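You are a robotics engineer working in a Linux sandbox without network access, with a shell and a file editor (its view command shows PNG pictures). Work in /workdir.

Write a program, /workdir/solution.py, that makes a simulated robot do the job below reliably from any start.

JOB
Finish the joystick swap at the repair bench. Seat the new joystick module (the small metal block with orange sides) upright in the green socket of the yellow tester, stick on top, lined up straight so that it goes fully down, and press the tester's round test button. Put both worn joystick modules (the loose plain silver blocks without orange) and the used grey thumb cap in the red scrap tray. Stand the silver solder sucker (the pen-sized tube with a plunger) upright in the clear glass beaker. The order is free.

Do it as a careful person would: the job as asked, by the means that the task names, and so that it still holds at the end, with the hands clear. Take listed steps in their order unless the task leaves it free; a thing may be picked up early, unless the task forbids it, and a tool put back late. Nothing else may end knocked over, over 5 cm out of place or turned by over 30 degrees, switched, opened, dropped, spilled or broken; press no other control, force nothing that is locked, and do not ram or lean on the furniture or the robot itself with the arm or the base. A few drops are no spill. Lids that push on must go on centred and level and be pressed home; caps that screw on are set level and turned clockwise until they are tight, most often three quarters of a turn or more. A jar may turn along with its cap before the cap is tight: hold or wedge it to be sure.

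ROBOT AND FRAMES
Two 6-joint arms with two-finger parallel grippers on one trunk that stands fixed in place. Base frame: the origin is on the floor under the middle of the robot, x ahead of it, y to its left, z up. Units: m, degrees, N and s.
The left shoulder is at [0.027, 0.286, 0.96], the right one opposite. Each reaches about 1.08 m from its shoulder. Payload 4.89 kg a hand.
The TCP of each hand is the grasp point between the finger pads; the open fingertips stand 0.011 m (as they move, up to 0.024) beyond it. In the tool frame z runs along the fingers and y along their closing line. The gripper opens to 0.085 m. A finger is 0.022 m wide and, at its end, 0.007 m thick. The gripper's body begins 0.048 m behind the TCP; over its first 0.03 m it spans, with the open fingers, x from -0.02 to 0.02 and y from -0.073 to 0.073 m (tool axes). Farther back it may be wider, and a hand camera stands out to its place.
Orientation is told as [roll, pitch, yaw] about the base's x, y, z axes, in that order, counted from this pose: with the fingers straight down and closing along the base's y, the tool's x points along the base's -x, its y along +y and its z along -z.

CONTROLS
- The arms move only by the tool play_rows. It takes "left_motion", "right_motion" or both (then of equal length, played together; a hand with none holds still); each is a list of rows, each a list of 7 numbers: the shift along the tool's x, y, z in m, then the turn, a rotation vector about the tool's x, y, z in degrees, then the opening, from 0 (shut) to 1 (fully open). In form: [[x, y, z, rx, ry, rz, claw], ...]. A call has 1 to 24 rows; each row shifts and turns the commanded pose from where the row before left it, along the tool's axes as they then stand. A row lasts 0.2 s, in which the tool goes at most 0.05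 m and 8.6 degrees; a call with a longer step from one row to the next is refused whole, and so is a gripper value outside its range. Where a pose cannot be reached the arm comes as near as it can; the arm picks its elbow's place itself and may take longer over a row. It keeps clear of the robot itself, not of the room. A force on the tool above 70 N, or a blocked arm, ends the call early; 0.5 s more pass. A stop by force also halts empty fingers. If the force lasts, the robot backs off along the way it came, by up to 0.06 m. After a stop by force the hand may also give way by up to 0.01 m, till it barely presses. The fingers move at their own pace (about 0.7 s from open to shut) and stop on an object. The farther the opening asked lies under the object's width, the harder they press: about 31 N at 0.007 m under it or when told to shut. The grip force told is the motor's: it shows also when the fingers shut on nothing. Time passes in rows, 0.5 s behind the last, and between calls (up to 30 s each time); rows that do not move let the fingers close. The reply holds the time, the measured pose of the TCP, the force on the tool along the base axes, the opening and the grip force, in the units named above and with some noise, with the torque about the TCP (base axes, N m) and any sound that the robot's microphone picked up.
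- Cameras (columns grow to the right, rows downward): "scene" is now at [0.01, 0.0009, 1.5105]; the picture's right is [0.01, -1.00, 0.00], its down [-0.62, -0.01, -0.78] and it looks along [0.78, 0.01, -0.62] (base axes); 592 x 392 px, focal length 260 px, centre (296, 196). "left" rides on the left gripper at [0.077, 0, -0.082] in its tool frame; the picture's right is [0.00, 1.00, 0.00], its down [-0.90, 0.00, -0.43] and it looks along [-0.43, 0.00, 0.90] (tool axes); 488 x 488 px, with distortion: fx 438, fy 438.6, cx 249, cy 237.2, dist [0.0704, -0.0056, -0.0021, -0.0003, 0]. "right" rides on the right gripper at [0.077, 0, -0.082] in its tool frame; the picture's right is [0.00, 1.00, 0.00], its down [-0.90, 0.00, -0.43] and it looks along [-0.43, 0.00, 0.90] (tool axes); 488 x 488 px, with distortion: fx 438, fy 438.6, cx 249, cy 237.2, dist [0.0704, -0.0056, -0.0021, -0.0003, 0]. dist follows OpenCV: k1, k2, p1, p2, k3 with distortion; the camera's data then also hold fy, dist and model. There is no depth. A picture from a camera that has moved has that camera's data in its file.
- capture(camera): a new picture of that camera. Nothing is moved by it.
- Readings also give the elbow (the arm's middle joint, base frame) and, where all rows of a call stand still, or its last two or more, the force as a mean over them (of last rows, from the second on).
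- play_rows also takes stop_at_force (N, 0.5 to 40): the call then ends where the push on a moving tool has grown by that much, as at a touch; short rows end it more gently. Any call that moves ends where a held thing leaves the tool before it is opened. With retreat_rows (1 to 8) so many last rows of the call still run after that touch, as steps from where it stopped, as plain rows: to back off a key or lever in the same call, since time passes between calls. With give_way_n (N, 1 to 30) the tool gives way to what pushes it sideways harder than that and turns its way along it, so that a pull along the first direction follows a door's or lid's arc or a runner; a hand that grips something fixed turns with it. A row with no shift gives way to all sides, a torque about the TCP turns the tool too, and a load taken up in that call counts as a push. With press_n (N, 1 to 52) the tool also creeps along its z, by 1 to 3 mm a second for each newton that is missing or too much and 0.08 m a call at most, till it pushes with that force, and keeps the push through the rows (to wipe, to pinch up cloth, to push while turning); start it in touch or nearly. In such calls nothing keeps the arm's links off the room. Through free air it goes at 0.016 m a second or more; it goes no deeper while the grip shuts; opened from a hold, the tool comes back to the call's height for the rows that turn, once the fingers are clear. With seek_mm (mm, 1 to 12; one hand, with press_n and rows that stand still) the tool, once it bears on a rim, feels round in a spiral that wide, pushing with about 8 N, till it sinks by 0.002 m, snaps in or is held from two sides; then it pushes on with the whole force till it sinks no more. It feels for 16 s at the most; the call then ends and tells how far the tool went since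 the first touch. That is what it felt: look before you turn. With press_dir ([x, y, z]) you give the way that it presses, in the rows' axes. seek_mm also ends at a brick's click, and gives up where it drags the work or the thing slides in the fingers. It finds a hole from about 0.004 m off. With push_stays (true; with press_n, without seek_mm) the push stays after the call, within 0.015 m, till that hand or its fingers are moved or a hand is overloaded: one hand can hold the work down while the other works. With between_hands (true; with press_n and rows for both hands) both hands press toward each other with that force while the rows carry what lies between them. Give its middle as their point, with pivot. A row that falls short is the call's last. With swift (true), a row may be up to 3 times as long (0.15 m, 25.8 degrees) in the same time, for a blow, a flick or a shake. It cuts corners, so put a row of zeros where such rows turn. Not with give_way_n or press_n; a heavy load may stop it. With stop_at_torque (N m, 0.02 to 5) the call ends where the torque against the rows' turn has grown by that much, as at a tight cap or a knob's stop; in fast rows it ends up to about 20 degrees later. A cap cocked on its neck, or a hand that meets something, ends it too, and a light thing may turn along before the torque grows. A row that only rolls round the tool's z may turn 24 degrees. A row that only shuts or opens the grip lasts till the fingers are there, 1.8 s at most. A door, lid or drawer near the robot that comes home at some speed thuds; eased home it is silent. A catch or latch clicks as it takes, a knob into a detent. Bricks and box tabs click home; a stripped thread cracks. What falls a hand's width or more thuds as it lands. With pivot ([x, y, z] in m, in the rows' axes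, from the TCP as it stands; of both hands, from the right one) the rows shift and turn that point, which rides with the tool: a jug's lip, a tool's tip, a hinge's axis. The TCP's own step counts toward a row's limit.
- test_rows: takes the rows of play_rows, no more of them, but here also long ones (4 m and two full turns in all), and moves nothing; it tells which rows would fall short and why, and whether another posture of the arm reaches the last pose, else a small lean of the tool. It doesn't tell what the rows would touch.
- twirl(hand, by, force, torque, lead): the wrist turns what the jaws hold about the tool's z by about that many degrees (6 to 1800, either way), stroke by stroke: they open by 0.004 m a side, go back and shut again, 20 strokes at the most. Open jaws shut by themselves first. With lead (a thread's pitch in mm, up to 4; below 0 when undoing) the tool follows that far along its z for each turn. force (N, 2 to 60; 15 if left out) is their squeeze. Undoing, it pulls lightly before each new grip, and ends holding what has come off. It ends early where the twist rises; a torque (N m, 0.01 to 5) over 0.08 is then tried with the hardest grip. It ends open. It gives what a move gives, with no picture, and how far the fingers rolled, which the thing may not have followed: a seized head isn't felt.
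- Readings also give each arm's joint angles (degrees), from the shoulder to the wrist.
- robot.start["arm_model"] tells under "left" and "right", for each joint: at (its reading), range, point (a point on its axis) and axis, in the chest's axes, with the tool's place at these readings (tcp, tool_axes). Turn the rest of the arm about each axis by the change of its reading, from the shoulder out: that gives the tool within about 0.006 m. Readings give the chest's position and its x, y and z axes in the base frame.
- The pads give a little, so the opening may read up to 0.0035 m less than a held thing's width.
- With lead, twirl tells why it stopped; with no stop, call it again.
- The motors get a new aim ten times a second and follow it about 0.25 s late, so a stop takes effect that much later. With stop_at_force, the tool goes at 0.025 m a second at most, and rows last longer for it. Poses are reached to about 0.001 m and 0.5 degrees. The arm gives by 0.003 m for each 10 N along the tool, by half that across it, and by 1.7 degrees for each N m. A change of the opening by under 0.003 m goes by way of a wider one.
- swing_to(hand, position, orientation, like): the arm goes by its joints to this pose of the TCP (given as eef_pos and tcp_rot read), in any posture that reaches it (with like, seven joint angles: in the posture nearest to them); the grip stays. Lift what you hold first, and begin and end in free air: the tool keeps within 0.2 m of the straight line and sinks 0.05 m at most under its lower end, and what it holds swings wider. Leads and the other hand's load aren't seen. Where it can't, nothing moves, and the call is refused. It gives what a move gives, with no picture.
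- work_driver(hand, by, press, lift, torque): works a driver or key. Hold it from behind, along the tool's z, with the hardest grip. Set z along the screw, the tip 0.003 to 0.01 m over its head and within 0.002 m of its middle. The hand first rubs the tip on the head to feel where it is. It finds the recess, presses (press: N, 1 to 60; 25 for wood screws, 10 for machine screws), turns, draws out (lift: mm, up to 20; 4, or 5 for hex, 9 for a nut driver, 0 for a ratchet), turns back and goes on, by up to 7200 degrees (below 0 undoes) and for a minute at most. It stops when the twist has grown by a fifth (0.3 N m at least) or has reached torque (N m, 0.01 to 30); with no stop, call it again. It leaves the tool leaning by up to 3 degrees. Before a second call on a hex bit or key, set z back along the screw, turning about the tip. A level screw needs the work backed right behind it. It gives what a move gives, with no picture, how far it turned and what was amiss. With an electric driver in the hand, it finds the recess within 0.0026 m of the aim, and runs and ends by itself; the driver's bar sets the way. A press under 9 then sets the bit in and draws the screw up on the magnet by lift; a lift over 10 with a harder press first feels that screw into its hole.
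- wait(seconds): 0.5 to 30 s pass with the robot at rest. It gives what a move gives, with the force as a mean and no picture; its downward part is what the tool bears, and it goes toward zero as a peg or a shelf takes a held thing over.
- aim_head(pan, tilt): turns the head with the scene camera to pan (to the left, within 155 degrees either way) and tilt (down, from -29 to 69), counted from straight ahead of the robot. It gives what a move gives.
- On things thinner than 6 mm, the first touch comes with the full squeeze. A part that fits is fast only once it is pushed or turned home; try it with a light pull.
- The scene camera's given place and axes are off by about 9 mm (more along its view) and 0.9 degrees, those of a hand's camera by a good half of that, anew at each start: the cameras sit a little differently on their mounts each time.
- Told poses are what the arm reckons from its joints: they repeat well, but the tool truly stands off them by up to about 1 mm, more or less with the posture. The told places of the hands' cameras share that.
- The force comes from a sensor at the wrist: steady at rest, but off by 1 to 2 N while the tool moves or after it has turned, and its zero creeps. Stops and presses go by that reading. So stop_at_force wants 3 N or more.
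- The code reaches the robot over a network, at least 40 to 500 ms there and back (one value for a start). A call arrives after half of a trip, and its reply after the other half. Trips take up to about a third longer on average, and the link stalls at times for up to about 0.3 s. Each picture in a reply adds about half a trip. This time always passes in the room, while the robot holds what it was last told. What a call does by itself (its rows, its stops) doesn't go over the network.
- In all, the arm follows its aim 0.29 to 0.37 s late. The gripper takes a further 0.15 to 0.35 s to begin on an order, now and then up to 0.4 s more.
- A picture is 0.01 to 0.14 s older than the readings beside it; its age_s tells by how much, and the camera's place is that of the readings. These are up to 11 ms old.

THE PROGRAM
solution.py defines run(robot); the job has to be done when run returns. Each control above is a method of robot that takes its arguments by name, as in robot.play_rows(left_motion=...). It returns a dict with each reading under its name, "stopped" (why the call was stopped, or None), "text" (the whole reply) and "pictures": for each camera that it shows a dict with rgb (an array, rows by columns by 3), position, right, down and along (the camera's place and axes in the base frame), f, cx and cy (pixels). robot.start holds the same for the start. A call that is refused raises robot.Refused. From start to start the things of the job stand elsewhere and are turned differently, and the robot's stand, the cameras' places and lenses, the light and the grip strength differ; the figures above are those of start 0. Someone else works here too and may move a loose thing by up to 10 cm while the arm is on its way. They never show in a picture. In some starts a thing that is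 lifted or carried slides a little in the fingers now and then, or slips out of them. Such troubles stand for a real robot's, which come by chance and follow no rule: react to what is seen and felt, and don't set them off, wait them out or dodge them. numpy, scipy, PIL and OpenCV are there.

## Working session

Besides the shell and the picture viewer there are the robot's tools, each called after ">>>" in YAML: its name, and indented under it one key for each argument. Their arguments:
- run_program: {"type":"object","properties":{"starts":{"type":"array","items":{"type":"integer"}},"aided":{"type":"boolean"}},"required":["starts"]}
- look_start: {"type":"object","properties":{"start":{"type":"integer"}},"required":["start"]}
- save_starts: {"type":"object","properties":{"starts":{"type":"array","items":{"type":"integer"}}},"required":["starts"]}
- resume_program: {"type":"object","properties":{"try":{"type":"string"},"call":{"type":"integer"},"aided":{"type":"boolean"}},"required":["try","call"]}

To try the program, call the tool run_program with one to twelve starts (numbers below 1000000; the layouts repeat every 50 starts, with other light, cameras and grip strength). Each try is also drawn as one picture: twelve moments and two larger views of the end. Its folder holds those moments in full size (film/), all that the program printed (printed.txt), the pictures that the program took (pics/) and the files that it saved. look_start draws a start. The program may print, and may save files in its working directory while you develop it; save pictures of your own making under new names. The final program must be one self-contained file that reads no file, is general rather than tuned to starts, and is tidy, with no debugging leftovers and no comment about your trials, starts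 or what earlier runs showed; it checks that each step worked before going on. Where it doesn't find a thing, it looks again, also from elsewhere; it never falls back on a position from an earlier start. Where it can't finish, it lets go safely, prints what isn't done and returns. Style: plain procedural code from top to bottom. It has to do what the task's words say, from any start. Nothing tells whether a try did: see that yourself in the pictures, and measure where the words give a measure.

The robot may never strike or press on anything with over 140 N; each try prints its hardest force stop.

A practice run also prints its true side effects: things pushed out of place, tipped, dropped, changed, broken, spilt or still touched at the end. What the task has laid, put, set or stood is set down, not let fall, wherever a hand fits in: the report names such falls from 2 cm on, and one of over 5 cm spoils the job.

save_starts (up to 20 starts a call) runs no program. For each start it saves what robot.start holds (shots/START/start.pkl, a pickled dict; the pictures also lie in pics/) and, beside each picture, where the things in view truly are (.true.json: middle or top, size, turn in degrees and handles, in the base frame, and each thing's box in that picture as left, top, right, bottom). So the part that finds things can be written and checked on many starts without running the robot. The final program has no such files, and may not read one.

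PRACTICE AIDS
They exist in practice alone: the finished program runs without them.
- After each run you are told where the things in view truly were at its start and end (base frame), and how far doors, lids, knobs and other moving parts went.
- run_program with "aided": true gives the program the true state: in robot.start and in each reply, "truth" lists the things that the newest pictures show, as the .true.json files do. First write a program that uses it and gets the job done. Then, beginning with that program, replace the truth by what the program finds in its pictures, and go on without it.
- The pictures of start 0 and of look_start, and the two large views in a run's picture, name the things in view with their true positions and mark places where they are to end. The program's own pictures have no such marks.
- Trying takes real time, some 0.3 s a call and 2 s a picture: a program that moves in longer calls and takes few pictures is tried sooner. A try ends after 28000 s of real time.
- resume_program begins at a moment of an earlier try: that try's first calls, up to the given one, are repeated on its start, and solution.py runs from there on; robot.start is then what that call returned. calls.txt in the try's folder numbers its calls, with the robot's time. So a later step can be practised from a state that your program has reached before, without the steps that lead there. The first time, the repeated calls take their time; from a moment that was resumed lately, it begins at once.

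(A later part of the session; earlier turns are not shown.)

```bash
cd /workdir/dev; cat a_motion.py b_camera.py
```

```text
"""Finish the joystick swap: seat and test the new module, scrap the old parts, put the sucker away."""

from functools import cache
from itertools import product
from types import SimpleNamespace

import cv2
import numpy as np
from scipy import ndimage
from scipy.optimize import least_squares
from scipy.spatial import cKDTree
from scipy.spatial.transform import Rotation

# The hand, in m and degrees.
FULL_OPENING = 0.085
SMALL_OPENING = 0.032
CAMERA_PLACE = np.array([0.077, 0.0, -0.082])
CAMERA_TILT = 25.6

# The things. The tester's frame lies on its panel, a module's on its top plate with x toward
# the click switch, and the sucker's in the middle of its body with x toward the nozzle.
USUAL_BENCH_HEIGHT = 0.85
PANEL_HEIGHT = 0.0283
TESTER_SIZE = (0.13, 0.09)
SOCKET = np.array([-0.038, 0.0, 0.0])
BUTTON = np.array([0.022, -0.022, 0.003])
PLATE_HEIGHT = 0.014
MODULE_FOOT = np.array([0.0012, 0.0012, -PLATE_HEIGHT])
TRAY_SIZE = (0.104, 0.096)
TRAY_HEIGHT = 0.034
CAP_HEIGHT = 0.019
BEAKER_HEIGHT = 0.095
SUCKER_TIP = np.array([0.0755, 0.0, 0.0])
SUCKER_COLLAR = np.array([-0.07, 0.0, 0.0])


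class Trouble(Exception):
    """A step did not go as planned."""


# ---------------------------------------------------------------- geometry
# A pose is [x, y, z, roll, pitch, yaw] in the base frame, in m and degrees.

def pose_at(place, yaw=0.0, pitch=0.0):
    return np.array([*place[:3], 0.0, pitch, yaw])


def raised(pose, by):
    return pose + np.eye(len(pose))[2] * by


def at_height(pose, z):
    return raised(pose, z - pose[2])


def shifted(pose, by):
    return pose + [*by, 0, 0, 0]


def wrap(angle):
    return (angle + 180) % 360 - 180


def bearing(vector):
    return np.degrees(np.arctan2(vector[1], vector[0]))


def apart(a, b):
    """The distance as seen from above."""
    return np.linalg.norm(a[..., :2] - b[:2], axis=-1)


def axes(pose):
    return Rotation.from_euler("xyz", pose[3:], degrees=True).as_matrix()


def tool_axes(pose):
    return axes(pose) * [-1.0, 1.0, -1.0]


def placed(pose, points):
    """Points given in the pose's frame, in the base frame."""
    return pose[:3] + np.asarray(points) @ axes(pose).T


def relative(pose, points):
    """Points given in the base frame, in the pose's frame."""
    return (points[..., :3] - pose[:3]) @ axes(pose)


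def pinned(pose, point):
    """The pose shifted so that a point of its frame comes to where its origin was."""
    return shifted(pose, -axes(pose) @ point)


def lies_over(place, pose, size):
    return np.all(np.abs(relative(pose, place)[:2]) < np.array(size) / 2)


def rectangle(centre, length, width, count=10, span=0.8):
    """Short counter-clockwise strokes, as pairs of points, along a level rectangle."""
    corners = centre + np.array([[1, -1, 0], [1, 1, 0], [-1, 1, 0], [-1, -1, 0]]) * [length, width, 0] / 2
    shares = np.linspace(0.5 - span / 2, 0.5 + span / 2, count)[:, None, None] + [[0.0], [0.01]]
    return np.concatenate([a + shares * (b - a) for a, b in zip(corners, np.roll(corners, -1, axis=0))])


def circle(centre, radius, count=24):
    """Short counter-clockwise strokes along a level circle."""
    angles = np.linspace(0, 2 * np.pi, count, endpoint=False)[:, None] + [0.0, 0.01]
    return centre + radius * np.stack([np.cos(angles), np.sin(angles), 0 * angles], axis=-1)


def ring(centre, radius, count=120):
    return circle(centre[:3], radius, count)[:, 0]


TESTER_OUTLINE = np.concatenate([rectangle([0, 0, 0], 0.12, 0.08)[:, ::-1],
                                 rectangle([0.022, 0.01, 0.0004], 0.06, 0.022)])
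PLATE_OUTLINE = np.concatenate([rectangle([0, 0, 0], 0.013, 0.013, span=0.75),
                                circle([0, 0, 0], 0.0046)[:, ::-1]])


# ---------------------------------------------------------------- motion

def make_arm(robot, side):
    start = robot.start
    arm = SimpleNamespace(
        robot=robot, side=side, opening=FULL_OPENING, mount=np.zeros(6), load=None,
        base=np.add(start["chest position"], start["arm_model"][side]["point"][0]),
        aim=np.append(start[side + "_eef_pos"], start[side + "_tcp_rot"]))
    take_readings(arm, start)
    return arm


def take_readings(arm, reply):
    """Note the readings, and keep the reckoned aim within the arm's accuracy of them."""
    arm.pose = np.append(reply[arm.side + "_eef_pos"], reply[arm.side + "_tcp_rot"])
    arm.pose[5] = arm.aim[5] + wrap(arm.pose[5] - arm.aim[5])
    slack = np.array([0.0008] * 3 + [0.5] * 3)
    slack[[3, 5]] /= np.cos(np.radians(arm.pose[4]))
    arm.aim = arm.pose + np.clip(arm.aim - arm.pose, -slack, slack)
    arm.width = reply[arm.side + "_gripper_width"]
    arm.text = reply["text"]


def rows_through(arm, poses, step, turn=8.0):
    rows, last = [], arm.aim
    for goal in poses:
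        change = goal - last
        count = max(1, np.linalg.norm(change[:3]) / step, np.abs(change[3:]).sum() / turn)
        for pose in np.linspace(last, goal, int(np.ceil(count)) + 1)[1:]:
            to_tool = tool_axes(last).T
            twist = Rotation.from_matrix(to_tool @ tool_axes(pose)).as_rotvec(degrees=True)
            rows.append(np.r_[to_tool @ (pose - last)[:3], twist, arm.opening / FULL_OPENING].tolist())
            last = pose
    return rows


def reachable(arm, *poses):
    reply = arm.robot.test_rows(**{arm.side + "_motion": rows_through(arm, poses, 0.2, 45.0)})
    return "short" not in reply["text"]


def play(arm, poses, step, **options):
    """Go through the poses in straight lines; returns why the arm stopped early, or None."""
    rows = rows_through(arm, poses, step)
    for done in range(0, len(rows), 24):
        reply = arm.robot.play_rows(**{arm.side + "_motion": rows[done:done + 24]}, **options)
        if reply["stopped"]:
            break
    arm.aim = poses[-1].copy()
    take_readings(arm, reply)
    if arm.load and arm.width < 0.002:
        raise Trouble(f"the {arm.load.name} left the fingers")
    return reply["stopped"]


def move(arm, *poses, step=0.04):
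    for pose in poses:
        for _ in range(2):
            stopped = play(arm, [pose], step)
            if stopped:
                raise Trouble(stopped)
            if np.linalg.norm((arm.pose - pose)[:3]) < 0.003:
                break


def feel(arm, pose, force=4.0, step=0.002):
    """Go slowly toward the pose; tells whether something was touched on the way."""
    return play(arm, [pose], step, stop_at_force=force) is not None


def set_grip(arm, opening):
    arm.opening = opening
    play(arm, [arm.aim] * 2, 1.0)


def finger_reach(opening):
    """How far the fingertips stand beyond the TCP."""
    return np.interp(opening, [0.0, 0.015, 0.025, 0.038, 0.051, 0.085],
                     [0.0237, 0.024, 0.0237, 0.0225, 0.0207, 0.0107])


def arm_heading(arm, place):
    """The tool's yaw at which the last joint is in the middle of its range."""
    offset = np.degrees(np.arcsin(0.134 / max(apart(place, arm.base), 0.2)))
    return bearing(place[:2] - arm.base[:2]) + np.sign(arm.base[1]) * offset


def fingertips_at(arm, place, yaw, pitch=0.0):
    """The tool pose that has the tips of the nearly shut fingers at the place."""
    heading = arm_heading(arm, place)
    return pinned(pose_at(place, heading + wrap(yaw - heading), pitch), [0, 0, -finger_reach(0.016)])


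def aloft(arm, pose, z):
    """The pose at another height, drawn in as far as the arm's reach there demands."""
    reach = np.interp(z - arm.base[2], [-0.09, 0.0, 0.15, 0.3], [0.915, 0.895, 0.83, 0.7])
    inward = max(0, 1 - reach / apart(pose, arm.base)) * (arm.base - pose[:3])
    return at_height(shifted(pose, inward), z)


def clearance(pose, opening, points):
    """The gap between the hand and the points, leaving out a few stray ones."""
    half = opening / 2
    back, front, side, above_tips = np.array([
        [-0.011, 0.011, half + 0.0075, 0.0], [-0.011, 0.011, half + 0.013, 0.008],
        [-0.014, 0.014, half + 0.028, 0.035], [-0.02, 0.02, half + 0.042, 0.048],
        [-0.02, 0.02, 0.071, 0.068], [-0.06, 0.102, 0.025, 0.098], [-0.045, 0.045, 0.045, 0.115]]).T
    x, y, z = ((points - pose[:3]) @ tool_axes(pose)).T[:, :, None]
    gaps = np.max([back - x, x - front, np.abs(y) - side, above_tips + z - finger_reach(opening)], axis=0)
    return np.sort(gaps.min(axis=1))[3]


def clearest(arm, poses, opening, points, enough=0.012):
    """The pose with most room for the hand; where there is enough, the one easiest on the wrist."""
    def merit(pose):
        twist = abs(pose[5] - arm_heading(arm, pose))
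        return min(clearance(pose, opening, points), enough) - 1e-5 * twist - (twist > 170)

    return max(poses, key=merit)


# ---------------------------------------------------------------- cameras

def capture(arm):
    return make_view(arm, arm.robot.capture(camera=arm.side)["pictures"][arm.side])


def make_view(arm, picture):
    """A picture freed of distortion; a fourth channel is 1 where it shows the room."""
    lens = np.array([[picture["f"], 0, picture["cx"]],
                     [0, picture.get("fy", picture["f"]), picture["cy"]], [0, 0, 1]], float)
    rgb = np.asarray(picture["rgb"], np.float32) / 255
    image = cv2.undistort(cv2.cvtColor(rgb, cv2.COLOR_RGB2RGBA), lens,
                          np.array(picture.get("dist", [0.0] * 5), float))
    view = SimpleNamespace(arm=arm, image=image, lens=lens, place=np.array(picture["position"]),
                           axes=np.column_stack([picture["right"], picture["down"], picture["along"]]))
    room = (image[..., 3] > 0.99).astype(np.uint8)
    half, tip = arm.width / 2, finger_reach(arm.width)
    finger = np.array([[x, half + y, tip - z] for x in (-0.013, 0.013)
                       for y, z in [(-0.002, -0.002), (0.01, -0.002), (-0.002, 0.07), (0.05, 0.07)]])
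    for side in (-1, 1):
        corners = project(view, arm.pose[:3] + finger * [1, side, 1] @ tool_axes(arm.pose).T)
        cv2.fillConvexPoly(room, cv2.convexHull(corners.astype(np.int32)), 0)
    image[..., 3] = room
    return view


def camera_pose(view):
    """The camera's place and axes, corrected for how it sits on its mount."""
    mount = view.arm.mount
    return view.place + view.axes @ mount[:3], view.axes @ Rotation.from_rotvec(mount[3:]).as_matrix()


def project(view, points):
    place, frame = camera_pose(view)
    local = (points - place) @ frame @ view.lens.T
    return local[..., :2] / np.maximum(local[..., 2:], 0.005)


def plane_to_picture(view, pose):
    """The homography from x and y in the pose's frame to the picture."""
    place, frame = camera_pose(view)
    return view.lens @ frame.T @ np.column_stack([axes(pose)[:, :2], pose[:3] - place])


def top_view(view, pose, half, cell=0.001):
    """The picture laid on a square of the level plane around the pose."""
    count = round(half / cell)
    grid = np.array([[cell, 0, -count * cell], [0, cell, -count * cell], [0, 0, 1]])
    return cv2.warpPerspective(view.image, plane_to_picture(view, pose) @ grid, (2 * count + 1,) * 2,
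                               flags=cv2.INTER_LINEAR | cv2.WARP_INVERSE_MAP)


def on_plane(pose, top, pixel, cell=0.001):
    """The place that a pixel of a top view stands for."""
    return placed(pose, np.append((np.asarray(pixel) - len(top) // 2) * cell, 0))


def viewpoint(target, distance, yaw, pitch):
    """The tool pose from which the hand camera looks straight at the target."""
    pose = pose_at(target, yaw, pitch)
    sight = np.array([-np.sin(np.radians(CAMERA_TILT)), 0.0, np.cos(np.radians(CAMERA_TILT))])
    pose[:3] -= tool_axes(pose) @ (CAMERA_PLACE + distance * sight)
    return pose


def sample(image, pixels):
    return cv2.remap(image, pixels.astype(np.float32), None, cv2.INTER_LINEAR)


def find_edges(view, image, strokes, reach):
    """Where the image falls most steeply from the left to the right of each stroke."""
    pixels = project(view, strokes)
    along = pixels[:, 1] - pixels[:, 0]
    normals = along[:, ::-1] * [-1, 1] / (np.linalg.norm(along, axis=1, keepdims=True) + 1e-12)
    steps = np.arange(-reach - 2, reach + 2.01, 0.1)
    profiles = sample(image, pixels[:, :1] + steps[:, None] * normals[:, None])
    fall = -ndimage.gaussian_filter1d(profiles, 8, order=1, mode="nearest")[:, 20:-20]
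    best = fall.argmax(axis=1)
    edges = pixels[:, 0] + steps[20 + best, None] * normals
    inside = np.all((edges > 15) & (edges < np.array(image.shape[::-1]) - 15), axis=1)
    valid = inside & (best > 0) & (best < fall.shape[1] - 1) & (fall.max(axis=1) > 0.0005)
    return edges, normals, valid


def edge_misses(view, strokes, found):
    edges, normals, valid = found
    return np.where(valid, np.sum((project(view, strokes[:, 0]) - edges) * normals, axis=1), 9.0)


def fit_outline(view, channel, outline, pose, reaches, free):
    """Refine a pose until the outline lies on the edges in one colour channel.

    Returns the pose, the share of the outline that fits, and the edges."""
    light = view.image[..., channel] ** 2.2
    units = np.diag([0.001, 0.001, 0.001, 1.0, 1.0, 1.0])[list(free)]
    for reach in reaches:
        found = find_edges(view, light, placed(pose, outline), reach)
        fit = least_squares(lambda change: edge_misses(view, placed(pose + change @ units, outline), found),
                            np.zeros(len(free)), loss="cauchy", f_scale=reach / 6)
        pose = pose + fit.x @ units
    return pose, np.mean(np.abs(fit.fun) < 1.0), found


def search_outline(view, channel, outline, pose, span):
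    """Shift a pose by up to the span, to where the outline is most plainly bright on its left."""
    steps = np.linspace(-span, span, 49)
    shifts = np.array([[x, y, 0] for x in steps for y in steps])
    strokes = placed(pose, outline)
    leftward = np.cross([0, 0, 1], strokes[:, 1] - strokes[:, 0])
    leftward *= span / 15 / np.linalg.norm(leftward, axis=1, keepdims=True)
    light = np.log(cv2.GaussianBlur(view.image[..., channel], None, 0.6) + 0.03)
    left, right = (sample(light, project(view, shifts[:, None] + strokes[:, 0] + side))
                   for side in (leftward, -leftward))
    return shifted(pose, shifts[np.clip(left - right, 0, 0.2).sum(axis=1).argmax()])


def fit_tester(view, tester):
    return fit_outline(view, 1, TESTER_OUTLINE, tester, (18, 12, 6, 3), free=(0, 1, 2, 5))


def fit_plate(view, plate, free=(0, 1, 5)):
    """Find a module's top plate near the pose; returns its pose and the share that fits."""
    plate = search_outline(view, 2, PLATE_OUTLINE, plate, 0.006)
    return fit_outline(view, 2, PLATE_OUTLINE, plate, (3, 3), free)[:2]
```

```bash
cd /workdir/dev; cat c_spot.py
```

```text
# ---------------------------------------------------------------- finding things
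# Each spot function searches a square around a place on the bench in one view.
# It returns finds, each with a pose and a score that is 1 where the find is barely credible.

def make_find(pose, score):
    return SimpleNamespace(pose=pose, score=score)


def colour_mask(top, hue, spread, saturation, value=0.2):
    h, s, v = cv2.split(cv2.cvtColor(cv2.GaussianBlur(top[..., :3], None, 0.6), cv2.COLOR_RGB2HSV))
    return (np.abs(wrap(h - hue)) < spread) & (s > saturation) & (v > value)


def red(top):
    return colour_mask(top, 4, 16, 0.52, 0.15)


def whiteness(top):
    return np.log(top[..., :3].min(axis=2) + 0.1)


def orangeness(top):
    return np.clip(cv2.GaussianBlur(top[..., 0] - top[..., 1], None, 0.6) / 0.12 - 1, 0, 1)


def disc(radius):
    return cv2.getStructuringElement(cv2.MORPH_ELLIPSE, (2 * radius + 1,) * 2)


def standing_out(top, cell=0.001):
    """How much whiter than their surroundings the narrow things are."""
    white = whiteness(top)
    smooth = np.where(top[..., 3] > 0.99, cv2.morphologyEx(white, cv2.MORPH_CLOSE, disc(round(0.002 / cell))), 0)
    return white - cv2.morphologyEx(smooth, cv2.MORPH_OPEN, disc(round(0.014 / cell)))


def blobs(mask, least, most):
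    """The blobs of a fitting area, each as a mask with its holes filled."""
    labels, _ = ndimage.label(ndimage.binary_fill_holes(mask), np.ones((3, 3)))
    areas = np.bincount(labels.ravel())
    return [labels == label for label, area in enumerate(areas) if label and least < area < most]


def pixels_of(mask):
    return np.argwhere(mask)[:, ::-1].astype(np.int32)


def is_whole(blob, top):
    return ndimage.binary_erosion(top[..., 3] > 0.99, iterations=3)[blob].all()


def boxed(plane, top, blob):
    """The smallest box around the blob: its pose, with x along it, its length and its width."""
    centre, sides, angle = cv2.minAreaRect(pixels_of(blob))
    pose = pose_at(on_plane(plane, top, centre), plane[5] + angle + 90 * (sides[0] < sides[1]))
    return pose, (max(sides) + 0.5) / 1000, (min(sides) + 0.5) / 1000


def best_ring(plane, top, image, radii, contrast):
    """The place that is most fully ringed by a bright line between two darker ones."""
    image = np.where(top[..., 3] > 0.99, cv2.GaussianBlur(image, None, 0.6), np.nan)
    shares = []
    for x, y, _ in ring([0, 0, 0], 1.0, 32):
        inner, line, outer = (cv2.warpAffine(image, np.array([[1, 0, -r * x], [0, 1, -r * y]]), image.shape,
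                                             borderValue=np.nan) for r in radii)
        shares.append(np.nan_to_num(np.clip((line - np.maximum(inner, outer)) / contrast, -0.5, 1)))
    _, share, _, pixel = cv2.minMaxLoc(cv2.GaussianBlur(np.mean(shares, axis=0), None, 0.5))
    return pose_at(on_plane(plane, top, pixel)), share


def spot_tester(view, place, half):
    """A yellow frame with the green socket at one end."""
    plane = raised(place, PANEL_HEIGHT)
    top = top_view(view, plane, half)
    for blob in blobs(colour_mask(top, 45, 12, 0.5, 0.3), 600, 20000):
        pose, length, width = boxed(plane, top, blob)
        socket = blob & colour_mask(top, 145, 35, 0.25)
        if socket.sum() > 150:
            if relative(pose, boxed(plane, top, socket)[0])[0] > 0:
                pose[5] += 180
            yield make_find(pose, 2.0)
        elif width > 0.04 and length > 0.08:
            yield make_find(pose, 0.9)


def spot_tray(view, place, half):
    """A red box of the tray's size."""
    plane = raised(place, TRAY_HEIGHT)
    top = top_view(view, plane, half)
    for blob in blobs(cv2.morphologyEx(np.uint8(red(top)), cv2.MORPH_OPEN, disc(2)), 3000, 15000):
        pose, *size = boxed(plane, top, blob)
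        misfit = np.abs(np.subtract(size, TRAY_SIZE)).sum()
        yield make_find(pose, 2 - misfit / 0.03 if is_whole(blob, top) else 0.9)


def spot_cap(view, place, half):
    """The worn tan ring on top of the thumb cap."""
    plane = raised(place, CAP_HEIGHT)
    top = top_view(view, plane, half)
    tan = np.log((top[..., 1] + 0.03) / (top[..., 2] + 0.03))
    pose, share = best_ring(plane, top, tan, (2, 6.8, 10.8), 0.12)
    yield make_find(pose, share / 0.75)


def spot_beaker(view, place, half):
    """The beaker's rim, which shows as a dark ring."""
    plane = raised(place, BEAKER_HEIGHT - 0.001)
    top = top_view(view, plane, half)
    darkness = -np.log(top[..., :3].mean(axis=2) + 0.03)
    pose, share = best_ring(plane, top, darkness, (30, 33.3, 36.8), 0.15)
    yield make_find(pose, share / 0.5)


def rim_shows(view, beaker):
    """Whether a dark line runs where the beaker's rim should be, also when it is seen at a slant."""
    light = np.log(cv2.GaussianBlur(view.image[..., :3].mean(axis=2), None, 0.8) + 0.05)
    lines = cv2.dilate(cv2.morphologyEx(light, cv2.MORPH_BLACKHAT, disc(4)), disc(2))
    return np.percentile(sample(lines, project(view, placed(beaker, circle([0, 0, 0], 0.0333, 60)))), 35) > 0.08


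@cache
def draw_module(yaw, tilt, spin):
    """The new module from above, in cells of half a mm, with one channel for metal and one for orange."""
    metal, orange = (1, 0), (0, 1.5)
    boxes = [([(-6.5, 6.5), (-6.5, 6.5), (-6.5, 6)], metal), ([(6.5, 11.5), (-3.3, 3.3), (-7, 0)], metal),
             ([(-1, 1), (-1, 1), (6, 14)], metal),
             ([(-9.2, -6.5), (-4.3, 4.3), (-5, 5)], orange), ([(-4.3, 4.3), (6.5, 9.2), (-5, 5)], orange)]
    turn = Rotation.from_euler("ZYZ", [yaw, -tilt, spin], degrees=True)
    parts = [(turn.apply(list(product(*box))), colour) for box, colour in boxes]
    image = np.zeros((195, 195, 2), np.float32)
    for corners, colour in sorted(parts, key=lambda part: part[0][:, 2].mean()):
        cv2.fillConvexPoly(image, cv2.convexHull(np.int32(corners[:, :2] * 6 + 97.5)), colour)
    return cv2.resize(image, (65, 65), interpolation=cv2.INTER_AREA)


def spot_module(view, place, half):
    """Match the ways the new module can rest to each orange patch; fallen over, its yaw points to its base."""
    plane = raised(place, 0.01)
    top = top_view(view, plane, half)
    rests = [*product(range(0, 360, 3), [0], [0]), *product(range(0, 360, 10), [90, 128], range(0, 360, 90))]
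    for blob in blobs(ndimage.binary_dilation(orangeness(top) > 0.5, disc(4)), 120, 700):
        patch = pose_at(boxed(plane, top, blob)[0])
        close = top_view(view, patch, 0.035, 0.0005)
        orange = orangeness(close)
        metal = np.clip(standing_out(close, 0.0005) / 0.3 - 0.3, 0, 1) * (1 - orange)
        image = np.dstack([metal, 1.5 * orange])[18:-18, 18:-18]
        fit, pixel, (yaw, tilt, _) = max(
            (*cv2.minMaxLoc(cv2.matchTemplate(image, draw_module(*rest), cv2.TM_CCOEFF_NORMED))[1::2], rest)
            for rest in rests)
        yield make_find(pose_at(on_plane(patch, image, np.add(pixel, 32), 0.0005), yaw, -tilt), fit / 0.73)


def spot_worn(view, place, half):
    """Bright blocks of a module's size, without orange, that lie free on the bench or the mat."""
    plane = raised(place, PLATE_HEIGHT)
    top = top_view(view, plane, half)
    white, orange = whiteness(top), orangeness(top) > 0.5
    for blob in blobs(orange, 400, np.inf):
        orange &= ~ndimage.binary_dilation(blob, iterations=2)
    slopes = cv2.Scharr(white, -1, 1, 0) + 1j * cv2.Scharr(white, -1, 0, 1)
    mat = cv2.morphologyEx(np.uint8(colour_mask(top, 194, 14, 0.5, 0.1)), cv2.MORPH_OPEN, disc(1))
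    ground = np.ones_like(mat)
    surely_mat = cv2.blur(mat * 255, (9, 9)) > 200
    if surely_mat.any():
        cv2.fillConvexPoly(ground, cv2.convexHull(pixels_of(surely_mat)), 0)
    for blob in blobs(cv2.morphologyEx(np.uint8(standing_out(top) > 0.25), cv2.MORPH_CLOSE, disc(1)), 100, 800):
        gap = ndimage.distance_transform_edt(~blob)
        around = (gap > 2) & (gap < 8)
        background = np.percentile(white[around], 75)
        blob &= white > 0.7 * background + 0.3 * np.percentile(white[blob], 80)
        if blob.sum() < 70 or (ground | mat)[around].mean() < 0.6 or not is_whole(blob, top):
            continue
        pose, length, width = boxed(plane, top, blob)
        if width < 0.012 or not 0.015 < length < 0.032 or orange[gap < 4].sum() >= 8:
            continue
        if next(spot_cap(view, at_height(pose, place[2]), 0.018)).score < 0.9:
            pose[5] = np.angle(np.sum((slopes ** 4 / (abs(slopes) ** 2 + 1e-9))[gap < 2]), deg=True) / 4
            yield make_find(pose, (white[blob].mean() - background) / 0.25)


def spot_sucker(view, place, half):
    """Match a bright barrel with a thin bright rod behind it, first coarsely and then finely."""
    patches = [(-0.063, 0.048, 0, 0.009, 1.0), (-0.063, 0.048, 0.011, 0.015, -0.7),
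               (-0.112, -0.078, 0, 0.0015, 0.4), (-0.112, -0.078, 0.004, 0.009, -0.4),
               (-0.071, -0.065, 0, 0.009, -0.15), (0.05, 0.056, 0, 0.009, -0.15)]
    pose = raised(place, 0.013)
    for span, cell, turns in [(half + 0.08, 0.002, np.arange(0, 360, 3)), (0.14, 0.001, np.arange(-3, 3.1, 0.5))]:
        top = top_view(view, pose, span, cell)
        image = np.clip(standing_out(top, cell) / 0.4, 0, 1)
        count = round(0.115 / cell)
        y, x = np.mgrid[-count:count + 1, -count:count + 1] * cell
        pattern = np.zeros(x.shape)
        for back, front, inner, outer, weight in patches:
            patch = (back <= x) & (x <= front) & (inner <= abs(y)) & (abs(y) <= outer)
            pattern += weight * patch / patch.sum()
        matches = []
        for turn in turns:
            kernel = ndimage.rotate(pattern, -turn, reshape=False, order=1)
            _, fit, _, pixel = cv2.minMaxLoc(cv2.filter2D(image, -1, kernel, borderType=cv2.BORDER_CONSTANT))
            matches.append((fit, pixel, turn))
        fit, pixel, turn = max(matches)
        pose = pose_at(on_plane(pose, top, pixel, cell), pose[5] + turn)
    yield make_find(pose, fit / 0.7)


def spot_newcomers(before, after, place, half):
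    """Small things that were not there in an earlier view from the same place."""
    plane = raised(place, 0.01)
    old, new = (np.log(cv2.GaussianBlur(top_view(view, plane, half), None, 1.0) + 0.05) for view in (before, after))
    seen = cv2.erode(np.minimum(old, new)[..., 3], disc(3)) > 0
    new -= np.median((new - old)[seen], axis=0)
    change = np.maximum(new - cv2.dilate(old, disc(2)), cv2.erode(old, disc(2)) - new).max(axis=2).clip(0) * seen
    for blob in blobs(ndimage.binary_opening(ndimage.binary_closing(change > 0.06, disc(3)), disc(3)), 150, 1800):
        pose = pose_at(on_plane(plane, new, np.average(pixels_of(blob), axis=0, weights=change[blob])))
        novelty = change[blob].mean() * new[blob].std(axis=0).sum() / old[blob].std(axis=0).sum()
        yield make_find(pose, min(novelty / 0.27, 2 - apart(pose, place) / 0.2))


def relief(views, place):
    """Points on the edges in the first view, each at the height where the other views agree with it."""
    def local(image):
        return cv2.GaussianBlur(image, None, 2.5)

    details = []
    for view in views:
        colours = np.log(cv2.GaussianBlur(view.image[..., :3], None, 0.8) + 0.1)
        details.append(np.dstack([colours - local(colours), cv2.erode(view.image[..., 3], disc(8))]))
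    first = details[0][..., :3]
    power = local((first ** 2).sum(axis=2))
    heights = np.arange(0, 0.135, 0.0015)
    fits = []
    for height in heights:
        to_plane = np.linalg.inv(plane_to_picture(views[0], raised(place, height)))
        likeness = []
        for view, detail in zip(views[1:], details[1:]):
            other = cv2.warpPerspective(detail, plane_to_picture(view, raised(place, height)) @ to_plane,
                                        power.shape[::-1], flags=cv2.INTER_LINEAR | cv2.WARP_INVERSE_MAP)
            shared, own = (local(np.einsum("ijk,ijk->ij", other[..., :3], image)) for image in (first, other[..., :3]))
            likeness.append(other[..., 3] * 2 * shared / (power + own + 0.001))
        fits.append((np.sum(likeness, axis=0) - np.min(likeness, axis=0)) / (len(likeness) - 1))
    on_edge = power > 0.6 * cv2.dilate(power, disc(3))
    rows, columns = np.nonzero(on_edge & (np.max(fits, axis=0) * details[0][..., 3] > 0.7))
    eye, frame = camera_pose(views[0])
    rays = np.column_stack([columns, rows, np.ones(len(rows))]) @ (frame @ np.linalg.inv(views[0].lens)).T
    drops = place[2] + heights[np.argmax(fits, axis=0)[rows, columns]] - eye[2]
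    points = eye + rays * (drops / rays[:, 2])[:, None]
    return points[cKDTree(points).query_ball_point(points, 0.006, return_length=True) > 60]


def match_barrel(before, after, poses):
    """The pose of the sucker whose edges are most plainly new in the later view, and that share of them."""
    change = np.subtract(*(np.log(cv2.GaussianBlur(view.image[..., :3], None, 1.0) + 0.1) for view in (after, before)))
    eye = camera_pose(after)[0]

    def share(pose):
        spine = placed(pose, np.linspace([-0.05, 0, 0], [0.045, 0, 0], 30))
        across = np.cross(axes(pose)[:, 0], pose[:3] - eye)
        steps = np.array([-0.008, 0.008, -0.012, 0.012])[:, None, None] * across / np.linalg.norm(across)
        inner, outer = np.split(sample(change, project(after, spine + steps)), 2)
        return np.clip(np.linalg.norm(inner - outer, axis=2) / 0.15 - 0.3, 0, 1).mean(axis=1).min()

    best = max(poses, key=share)
    return best, share(best)
```

```bash
cd /workdir/dev; cat d_job.py
```

```text
SPOTTERS = {"tester": spot_tester, "tray": spot_tray, "beaker": spot_beaker, "new module": spot_module,
            "worn module": spot_worn, "thumb cap": spot_cap, "solder sucker": spot_sucker}


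# ---------------------------------------------------------------- looking round

def rise(bench, arm):
    """Lift the hand above the things on the bench."""
    if arm.aim[2] < bench.height + 0.15:
        move(arm, aloft(arm, arm.aim, bench.height + 0.16))


def park(bench, arm):
    rest = pose_at(arm.base + [0.29, 0.1 * np.sign(arm.base[1]), 0.24])
    if apart(arm.aim, rest) > 0.02:
        rise(bench, arm)
        move(arm, rest)


def take_arm(bench, *places):
    """The arm that is better placed for all the places, with the other one out of its way."""
    nearer, other = sorted(bench.arms, key=lambda arm: max(apart(place, arm.base) for place in places))
    park(bench, other)
    return nearer


def look_from(bench, arm, pose):
    rise(bench, arm)
    arm.opening = FULL_OPENING
    move(arm, pose)
    return capture(arm)


def overhead(bench, arm, place):
    """The pose for looking straight down; far away the hand turns round, which saves reach."""
    turn = np.interp(apart(place, arm.base), [0.55, 0.85], [0, 150]) * np.sign(arm.base[1])
    return viewpoint(at_height(place, bench.height), 0.32, arm_heading(arm, place) - turn, CAMERA_TILT)


def look_down(bench, place):
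    arm = take_arm(bench, place)
    return look_from(bench, arm, overhead(bench, arm, place))


def look_around(bench, place):
    """The relief around a place, from an overhead view and three more beside it."""
    view = look_down(bench, place)
    middle = view.arm.aim
    others = [look_from(bench, view.arm, shifted(middle, axes(pose_at(place, middle[5])) @ step))
              for step in ring([0, 0, 0], -0.04, 3)]
    return relief([view, *others], pose_at(at_height(place, bench.height)))


def survey(bench):
    """Take pictures of the bench within reach, from one of three sets of places in turn."""
    ahead, aside, yaw = [(0, 0, 0), (-0.05, 0.09, 25), (0.03, -0.09, -25)][len(bench.surveys) % 3]
    views = []
    for x, y in [(0.42, 0.22), (0.64, 0.22), (0.82, 0.12), (0.42, 0.0), (0.42, -0.18),
                 (0.64, 0.0), (0.64, -0.18), (0.82, -0.15)]:
        place = pose_at([x + ahead, y + aside, bench.height])
        pose = viewpoint(place, 0.38, yaw, 20 if x < 0.7 else 0)
        views.append((look_from(bench, take_arm(bench, place), pose), place))
    bench.surveys.append(views)


def within_reach(bench, place):
    """Whether a hand gets there and stays short of the back wall and, on the left, of its lamp."""
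    return (0.2 < place[0] < np.interp(place[1], [0.0, 0.2], [0.94, 0.72]) and place[1] < 0.5
            and min(apart(place, arm.base) for arm in bench.arms) < 0.93)


def sift(bench, name, finds):
    """The finds that may be the thing, best first: within reach, and not part of the tester or in the tray."""
    taken = {"tester": TESTER_SIZE, "tray": TRAY_SIZE}
    taken.pop("tester" if name == "new module" else name, None)
    taken = [(bench.poses[other], size) for other, size in taken.items() if other in bench.poses]
    finds = [find for find in finds
             if find.score > 0.75 and within_reach(bench, find.pose)
             and sum(apart(find.pose, tried) < 0.01 for tried in bench.dead_ends) < 2
             and not any(lies_over(find.pose, pose, size) for pose, size in taken)]
    return sorted(finds, key=lambda find: -find.score)


def finds_in(bench, name, view, place):
    return sift(bench, name, SPOTTERS[name](view, pose_at(at_height(place, bench.height)), 0.23))


def leads_to(bench, name):
    """Places to look for a thing: where it was last, then what the pictures and new surveys suggest."""
    if name in bench.poses:
        yield bench.poses[name]
    for search in range(4):
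        if search or not bench.surveys:
            survey(bench)
        finds = [find for view, place in bench.surveys[-1] for find in finds_in(bench, name, view, place)]
        for _ in range(4):
            if finds:
                best = max(finds, key=lambda find: find.score)
                finds = [find for find in finds if apart(find.pose, best.pose) > 0.04]
                yield best.pose


def locate(bench, name):
    """Find a thing and measure it from right above; returns its pose and that view."""
    for place in leads_to(bench, name):
        for _ in range(3):
            view = look_down(bench, place)
            finds = finds_in(bench, name, view, place)
            if not finds:
                break
            if finds[0].score >= 1 and apart(finds[0].pose, place) < 0.015:
                bench.poses[name] = finds[0].pose
                return finds[0].pose, view
            place = finds[0].pose

    # A small thing that has fallen may not look like itself, but it is new where it lies.
    sightings = [(find, last) for (first, place), (last, _) in zip(bench.surveys[0], bench.surveys[::3][-1])
                 for find in sift(bench, name, spot_newcomers(first, last, place, 0.23))]
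    if not sightings or name not in ("new module", "worn module", "thumb cap"):
        raise Trouble(f"the {name} is nowhere to be seen")
    find, view = max(sightings, key=lambda sighting: sighting[0].score)
    bench.poses[name] = pose_at(find.pose, pitch=-90)
    return bench.poses[name], view


def calibrate(bench, arm):
    """Work out how a hand camera sits on its mount, and the bench's height, from views of the tester."""
    tester = bench.poses["tester"]
    seen = []
    for turn, pitch, distance in [(0, 20, 0.29), (-75, -5, 0.25), (0, -15, 0.27), (75, -5, 0.25), (140, 15, 0.26)]:
        view = look_from(bench, arm, viewpoint(tester, distance, arm_heading(arm, tester) + turn, pitch))
        rough = search_outline(view, 1, TESTER_OUTLINE, tester, 0.036)
        _, share, found = fit_tester(view, rough)
        if share > 0.6:
            seen.append((view, found))
    if len(seen) < 4:
        raise Trouble("the tester's panel cannot be made out")
    units = np.diag([0.001, 0.001, 0.001, 1.0, 1.0, 1.0])[[0, 1, 2, 5]]

    def misses(guess):
        arm.mount = guess[:6] / 1000
        strokes = placed(tester + guess[6:] @ units, TESTER_OUTLINE)
        return np.concatenate([edge_misses(view, strokes, found) for view, found in seen])

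    fit = least_squares(misses, np.zeros(10), loss="soft_l1", f_scale=0.5)
    if np.mean(np.abs(misses(fit.x)) < 1.0) < 0.6:
        arm.mount = np.zeros(6)
        raise Trouble("the views of the tester do not agree")
    bench.poses["tester"] = tester + fit.x[6:] @ units
    bench.height = bench.poses["tester"][2] - PANEL_HEIGHT


def look_into_tray(bench):
    """A map of the tray's floor, in mm, that is true where something lies."""
    tray, view = locate(bench, "tray")
    top = top_view(view, at_height(tray, bench.height + 0.012), 0.047)[4:-4]
    redness = cv2.GaussianBlur(1 - top[..., 1] / (top[..., 0] + 0.01), None, 0.8)
    return ndimage.binary_opening(redness < 0.7 * cv2.morphologyEx(redness, cv2.MORPH_CLOSE, disc(15)), disc(2))


def measure_tester(bench):
    tester, view = locate(bench, "tester")
    bench.poses["tester"] = fit_outline(view, 1, TESTER_OUTLINE, tester, (12, 6, 3), free=(0, 1, 5))[0]
    return bench.poses["tester"]


def get_bearings(bench):
    locate(bench, "tester")
    for arm, other in (bench.arms[::-1], bench.arms):
        park(bench, other)
        calibrate(bench, arm)
    locate(bench, "beaker")
    bench.tray_contents = look_into_tray(bench)


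# ---------------------------------------------------------------- handling

def obstacles(bench, clutter=()):
    """Points on the upper edges of the tester, the tray, the beaker and any given clutter."""
    return np.concatenate([placed(bench.poses["tester"], rectangle([0, 0, 0], *TESTER_SIZE, 60, 1.0)[:, 0]),
                           placed(bench.poses["tray"], rectangle([0, 0, 0], *TRAY_SIZE, 50, 1.0)[:, 0]),
                           ring(raised(bench.poses["beaker"], 0.003), 0.041), np.reshape(clutter, (-1, 3))[::3]])


def examine(bench, name):
    """Locate a small thing; returns its pose, the place to hold it at, and the obstacles around it."""
    locate(bench, "beaker")
    thing, view = locate(bench, name)
    points = look_around(bench, thing)
    sight = camera_pose(view)[0] - thing[:3]
    in_line = apart(points - np.outer(points[:, 2] - thing[2], sight / sight[2]), thing) < 0.011
    heights = points[in_line, 2] - bench.height
    if len(heights) < 40 or not 0.006 < np.median(heights) < (0.06 if thing[4] else 0.032):
        bench.dead_ends.append(bench.poses.pop(name))
        raise Trouble(f"what looked like the {name} has another shape")
    top = bench.height + np.percentile(heights, 70)
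    hold = at_height(thing[:3] + (top - thing[2]) * sight / sight[2], max(top - 0.01, bench.height + 0.003))
    return thing, hold, obstacles(bench, points[(apart(points, hold) > 0.018) & (points[:, 2] > bench.height + 0.003)])


def choose_grasp(arm, hold, yaws, points):
    """The clearest grasp at one of the yaws; where none has room, a skewed or off-centre one."""
    grasp = clearest(arm, [fingertips_at(arm, hold, yaw) for yaw in yaws], SMALL_OPENING, points, enough=0.018)
    if clearance(grasp, SMALL_OPENING, points) > -0.002:
        return grasp
    grasps = [pinned(fingertips_at(arm, hold, yaw), [x, 0, 0]) for yaw in range(0, 360, 10) for x in (0, -0.005, 0.005)]
    return clearest(arm, grasps, SMALL_OPENING, points)


def hover(bench, arm, pose, opening):
    """Bring the empty hand over the things on the bench and down to the pose."""
    rise(bench, arm)
    arm.opening = opening
    move(arm, aloft(arm, pose, bench.height + 0.16), pose)
    if np.linalg.norm((arm.pose - pose)[:3]) > 0.003:
        raise Trouble("the place is out of reach")


def grip(arm, name, opening, widths):
    """Shut the fingers where they stand, and check that they hold something of a fitting width."""
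    set_grip(arm, 0.0)
    if not widths[0] < arm.width < widths[1]:
        set_grip(arm, opening)
        raise Trouble(f"the fingers did not get hold of the {name}")
    arm.load = SimpleNamespace(name=name, origin=arm.aim, opening=opening)


def pick_up(bench, arm, name, grasp, points):
    """Grip a small thing; where there is room to spare, the fingers come down wider open."""
    spare = np.clip(clearance(grasp, SMALL_OPENING, points) - 0.008, 0, 0.008)
    hover(bench, arm, raised(grasp, 0.04), SMALL_OPENING + 2 * spare)
    if feel(arm, grasp) and arm.pose[2] - grasp[2] > 0.005:
        bench.dead_ends.append(bench.poses.pop(name))
        raise Trouble("something is in the way of the fingers")
    grip(arm, name, SMALL_OPENING, (0.008, 0.029))


def carry(bench, arm, goal, points):
    """Take a small held thing to the goal, as low as the things on the way allow; the beaker gets a wide berth."""
    points = np.concatenate([points[points[:, 2] > bench.height + 0.03],
                             ring(placed(bench.poses["tester"], raised(SOCKET, 0.015)), 0.016),
                             ring(bench.poses["beaker"], 0.075), ring(bench.poses["beaker"], 0.11)])
    way = np.linspace(arm.aim, goal, 30)
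    lowest = max(arm.load.origin[2] + 0.045, goal[2])
    for z in np.arange(lowest, lowest + 0.1, 0.01):
        if all(clearance(at_height(pose, z - 0.012), arm.width, points) > 0.012 for pose in way[3:-3]):
            break
    move(arm, aloft(arm, arm.aim, z), aloft(arm, goal, z), goal, step=0.025)


def release(arm, retreat=0.05):
    """Open the fingers and draw them back along their length."""
    opening, arm.load = arm.load.opening, None
    set_grip(arm, opening)
    move(arm, shifted(arm.aim, axes(arm.aim)[:, 2] * retreat), step=0.015)


def set_down(arm, drop):
    """Lower what is held till it touches, and let go."""
    if not feel(arm, raised(drop, -0.015), force=3.0) or arm.pose[2] - drop[2] > 0.025:
        raise Trouble(f"the {arm.load.name} did not touch down where it should")
    release(arm)


def recover(bench):
    """Put back what a hand still holds, note where something was lost, and lift the hands clear."""
    for arm in sorted(bench.arms, key=lambda arm: arm.load is not None):
        if arm.load and arm.width < 0.002:
            bench.poses[arm.load.name], arm.load = arm.pose, None
        if arm.load:
            origin = arm.load.origin
            z = bench.height + 0.16 + 0.12 * abs(np.sin(np.radians(arm.aim[4])))
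            move(arm, aloft(arm, arm.aim, z), aloft(arm, origin, z), raised(origin, 0.04), step=0.025)
            feel(arm, raised(origin, -0.002), force=3.0)
            release(arm)
        park(bench, arm)


# ---------------------------------------------------------------- the steps of the job

def free_module(bench, arm, module, hold, points):
    """Move the new module to where there is room; one that has fallen over is turned toward its base."""
    grasp, pitch = fingertips_at(arm, raised(hold, 0.001), module[5], -25), 45
    if not module[4] or clearance(grasp, SMALL_OPENING, points) < 0:
        grasp, pitch = choose_grasp(arm, hold, module[5] + np.arange(0, 360, 90), points), 0
    home, neighbours = bench.module_home
    places = at_height(home[:3], bench.height + 0.007) + [[0, 0, 0], *ring([0, 0, 0], 0.025, 6)]
    drops = [fingertips_at(arm, place, bearing(place - arm.base) + turn, pitch)
             for place in places for turn in range(-90, 91, 30)]
    drop = clearest(arm, drops, SMALL_OPENING, neighbours, enough=0.04)
    pick_up(bench, arm, "new module", grasp, points)
    carry(bench, arm, raised(drop, 0.045), points)
    set_down(arm, drop)


def pick_up_module(bench):
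    """Grip the new module by its upper half; returns the arm, the module's pose and the obstacles."""
    opening, upper_half = 0.026, [0.0, MODULE_FOOT[1], -0.0055]
    for _ in range(5):
        found, hold, points = examine(bench, "new module")
        bench.module_home = bench.module_home or (found, points)
        arm = take_arm(bench, found, bench.poses["tester"])
        module = pose_at(at_height(found, bench.height + PLATE_HEIGHT), found[5])
        grasps = [fingertips_at(arm, placed(module, upper_half), module[5] + turn) for turn in (0, 180)]
        grasp = clearest(arm, grasps, opening, points)
        if not found[4] and hold[2] < module[2] and clearance(grasp, opening, points) > 0:
            break
        free_module(bench, arm, found, hold, points)
    else:
        raise Trouble("the new module cannot be made to stand free")
    turn = grasp[5] - module[5]
    hover(bench, arm, raised(grasp, 0.035), opening)
    module, share = fit_plate(capture(arm), module)
    if share < 0.5:
        raise Trouble("the new module is not standing where it was seen")
    grasp = fingertips_at(arm, placed(module, upper_half), module[5] + turn)
    move(arm, raised(grasp, 0.025))
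    if feel(arm, grasp):
        raise Trouble("something is in the way of the fingers")
    grip(arm, "new module", opening, (0.012, 0.018))
    return arm, module, points


def seat_module(bench):
    tester = measure_tester(bench)
    arm, module, points = pick_up_module(bench)
    plate, turn = relative(arm.pose, module), arm.pose[5] - module[5]
    seated = fingertips_at(arm, tester, tester[5] + turn)
    seated[:3] = placed(tester, SOCKET - MODULE_FOOT) - axes(seated) @ plate
    carry(bench, arm, raised(seated, 0.025), points)
    feel(arm, raised(seated, 0.01))
    for tries in range(4):
        # Module and socket are measured in one picture, so the camera's errors cancel.
        view = capture(arm)
        seen, tester_share, _ = fit_tester(view, tester)
        module = raised(pose_at(placed(arm.pose, plate), arm.pose[5] - turn), seen[2] - tester[2])
        module, module_share = fit_plate(view, module, free=(0, 1))
        if tester_share < 0.25 or module_share < 0.4:
            raise Trouble("the held module and the socket cannot be made out")
        miss = placed(seen, SOCKET) - placed(module, MODULE_FOOT)
        move(arm, shifted(arm.aim, at_height(miss, 0)))
        feel(arm, at_height(arm.aim, seated[2] - 0.004), step=0.001)
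        if tries and arm.pose[2] - seated[2] > 0.002:
            play(arm, [arm.aim] * 2, 1.0, press_n=8, seek_mm=4)
        if arm.pose[2] - seated[2] < (0.0045 if tries else 0.002):
            release(arm)
            return
        move(arm, at_height(arm.aim, seated[2] + 0.01))
    raise Trouble("the module does not go into the socket")


def check_socket(bench):
    """Seen at a slant from two sides, the module's top plate shows at its place only if it is fully down."""
    tester = measure_tester(bench)
    arm = take_arm(bench, tester)
    misses = []
    for turn in (-70, 70):
        view = look_from(bench, arm, viewpoint(placed(tester, SOCKET), 0.22, arm_heading(arm, tester) + turn, -5))
        home = pinned(fit_tester(view, tester)[0], MODULE_FOOT - SOCKET)
        module, share = fit_plate(view, home)
        misses.append(module - home)
        if share < 0.4 or apart(module, home) > 0.002 or apart(misses[0], misses[-1]) > 0.0015:
            raise Trouble("the module does not sit right in the socket")


def press_button(bench):
    tester = measure_tester(bench)
    arm = take_arm(bench, tester)
    presses = [fingertips_at(arm, placed(tester, BUTTON), yaw) for yaw in range(0, 360, 30)]
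    press = clearest(arm, presses, 0.0, obstacles(bench))
    hover(bench, arm, raised(press, 0.025), 0.0)
    feel(arm, raised(press, -0.007), force=8.0, step=0.001)
    clicked = "click" in arm.text
    move(arm, raised(press, 0.05))
    if not clicked:
        raise Trouble("the test button did not click")


def scrap(bench, name):
    tray = bench.poses["tray"]
    thing, hold, points = examine(bench, name)
    arm = take_arm(bench, thing, tray)
    yaws = thing[5] + np.arange(0, 360, 15 if name == "thumb cap" else 90)
    pick_up(bench, arm, name, choose_grasp(arm, hold, yaws, points), points)

    slot = min((-27, 27, 0), key=lambda x: bench.tray_contents[18:-18, 47 + x - 12:47 + x + 13].sum() // 30)
    floor = at_height(placed(tray, [slot / 1000, 0, 0]), hold[2])
    drops = [fingertips_at(arm, floor, tray[5] + turn) for turn in (0, 180)]
    drop = clearest(arm, drops, SMALL_OPENING, obstacles(bench))
    carry(bench, arm, raised(drop, 0.045), points)
    view = capture(arm)
    rim = sample(view.image, project(view, placed(tray, rectangle([0, 0, -0.002], 0.101, 0.093, 30))))
    if red(rim).sum() < 0.5 * rim[..., 3].sum():
        raise Trouble("the tray is not under the hand")
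    set_down(arm, drop)


def check_tray(bench):
    before, bench.tray_contents = bench.tray_contents, look_into_tray(bench)
    if bench.tray_contents.sum() < before.sum() + 100:
        raise Trouble("nothing new lies in the tray")


def pick_up_sucker(bench):
    """Grip the sucker by its collar and lift it; returns the arm and the collar's place in the hand."""
    sucker, _ = locate(bench, "solder sucker")
    arm = take_arm(bench, sucker, bench.poses["beaker"])
    opening = 0.029
    collar = placed(sucker, SUCKER_COLLAR)
    grasp = fingertips_at(arm, at_height(collar, bench.height + 0.002), sucker[5])
    hover(bench, arm, raised(grasp, 0.04), opening)
    feel(arm, grasp)
    if arm.pose[2] - grasp[2] > 0.009:
        raise Trouble("something is in the way of the fingers")
    move(arm, raised(arm.aim, 0.0015))
    grip(arm, "solder sucker", opening, (0.016, 0.024))
    collar = relative(arm.pose, collar)
    move(arm, raised(arm.aim, 0.05), step=0.01)
    move(arm, aloft(arm, arm.aim, bench.height + 0.2), step=0.025)
    return arm, collar


def stand_sucker(bench):
    beaker, _ = locate(bench, "beaker")
    bottom = at_height(beaker, bench.height + 0.004)
    arm, collar = pick_up_sucker(bench)
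    side = np.sign(arm.base[1])
    for turn in (60, 80, 40, 100, 20, 120, 0):
        yaw = bearing(beaker[:3] - arm.base) + side * turn
        stand = pinned(pose_at(bottom, yaw, 80), collar + SUCKER_TIP - SUCKER_COLLAR)
        if reachable(arm, raised(stand, 0.12), stand, pinned(stand, [0, 0, -0.1])):
            break
    else:
        raise Trouble("the beaker is out of reach")

    # The other hand watches how the sucker hangs, and whether the beaker is still under it.
    watcher = next(other for other in bench.arms if other is not arm)
    empty = look_from(bench, watcher, viewpoint(raised(beaker, 0.03), 0.36, yaw + side * 90, -20))
    move(arm, raised(stand, 0.12), step=0.025)
    for _ in range(3):
        view = capture(watcher)
        hanging, share = match_barrel(empty, view, [pinned(pose_at(placed(arm.pose, collar), yaw, pitch), SUCKER_COLLAR)
                                                    for pitch in np.arange(60, 160, 0.5)])
        if share < 0.35 or not rim_shows(view, beaker):
            raise Trouble("the sucker is not seen over the beaker")
        miss = raised(bottom, 0.12)[:3] - placed(hanging, SUCKER_TIP)
        if np.linalg.norm(miss) < 0.008:
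            break
        upright = pinned(pose_at(raised(bottom, 0.12), yaw, min(hanging[4], 85)), SUCKER_TIP)
        pitch = arm.aim[4] + upright[4] - hanging[4]
        move(arm, pinned(pose_at(placed(upright, SUCKER_COLLAR), yaw, pitch), collar), step=0.015)
    stand = raised(arm.aim, -0.12)
    feel(arm, raised(stand, -0.02), force=3.0, step=0.003)
    if arm.pose[2] - stand[2] > 0.03:
        raise Trouble("the sucker does not go into the beaker")
    arm.load.opening = 0.06
    set_grip(arm, 0.026)
    release(arm, retreat=0.1)
    move(arm, raised(arm.aim, 0.13))
    leaning = [pinned(pose_at(placed(pose_at(bottom, yaw), [0.029, 0, 0]), yaw, pitch), SUCKER_TIP)
               for yaw in range(0, 360, 3) for pitch in range(58, 76, 2)]
    if match_barrel(empty, capture(watcher), leaning)[1] < 0.35:
        raise Trouble("the sucker is not seen standing in the beaker")


def attempt(bench, step, *details):
    """Take a step, and get back to a safe state if it goes wrong; tells whether it went well."""
    for action, arguments in [(step, details)] + 3 * [(recover, ())]:
        try:
            action(bench, *arguments)
            return action is step
        except Exception as trouble:
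            print("Trouble:", trouble)
    return False


def achieve(bench, step, *details, check=None):
    """Repeat a step a few times, till it has gone well or its check is passed."""
    for _ in range(5):
        went_well = attempt(bench, step, *details)
        if attempt(bench, check) if check else went_well:
            return True
    return False


def run(robot):
    bench = SimpleNamespace(robot=robot, arms=[make_arm(robot, "right"), make_arm(robot, "left")],
                            height=USUAL_BENCH_HEIGHT, poses={}, surveys=[], dead_ends=[],
                            tray_contents=None, module_home=None)
    if not achieve(bench, get_bearings):
        print("Not done: the whole job, since the tester, the tray and the beaker could not all be made out.")
        return
    undone = []
    if not achieve(bench, seat_module, check=check_socket):
        undone.append("seating and testing the new module")
    elif not achieve(bench, press_button):
        undone.append("pressing the test button")
    for name in ("thumb cap", "worn module", "worn module"):
        bench.poses.pop(name, None)
        if not achieve(bench, scrap, name, check=check_tray):
            undone.append(f"putting a {name} in the scrap tray")
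    if not achieve(bench, stand_sucker):
        undone.append("standing the solder sucker in the beaker")
    attempt(bench, recover)
    print("Not done: " + "; ".join(undone) + "." if undone else "The job is done.")
```

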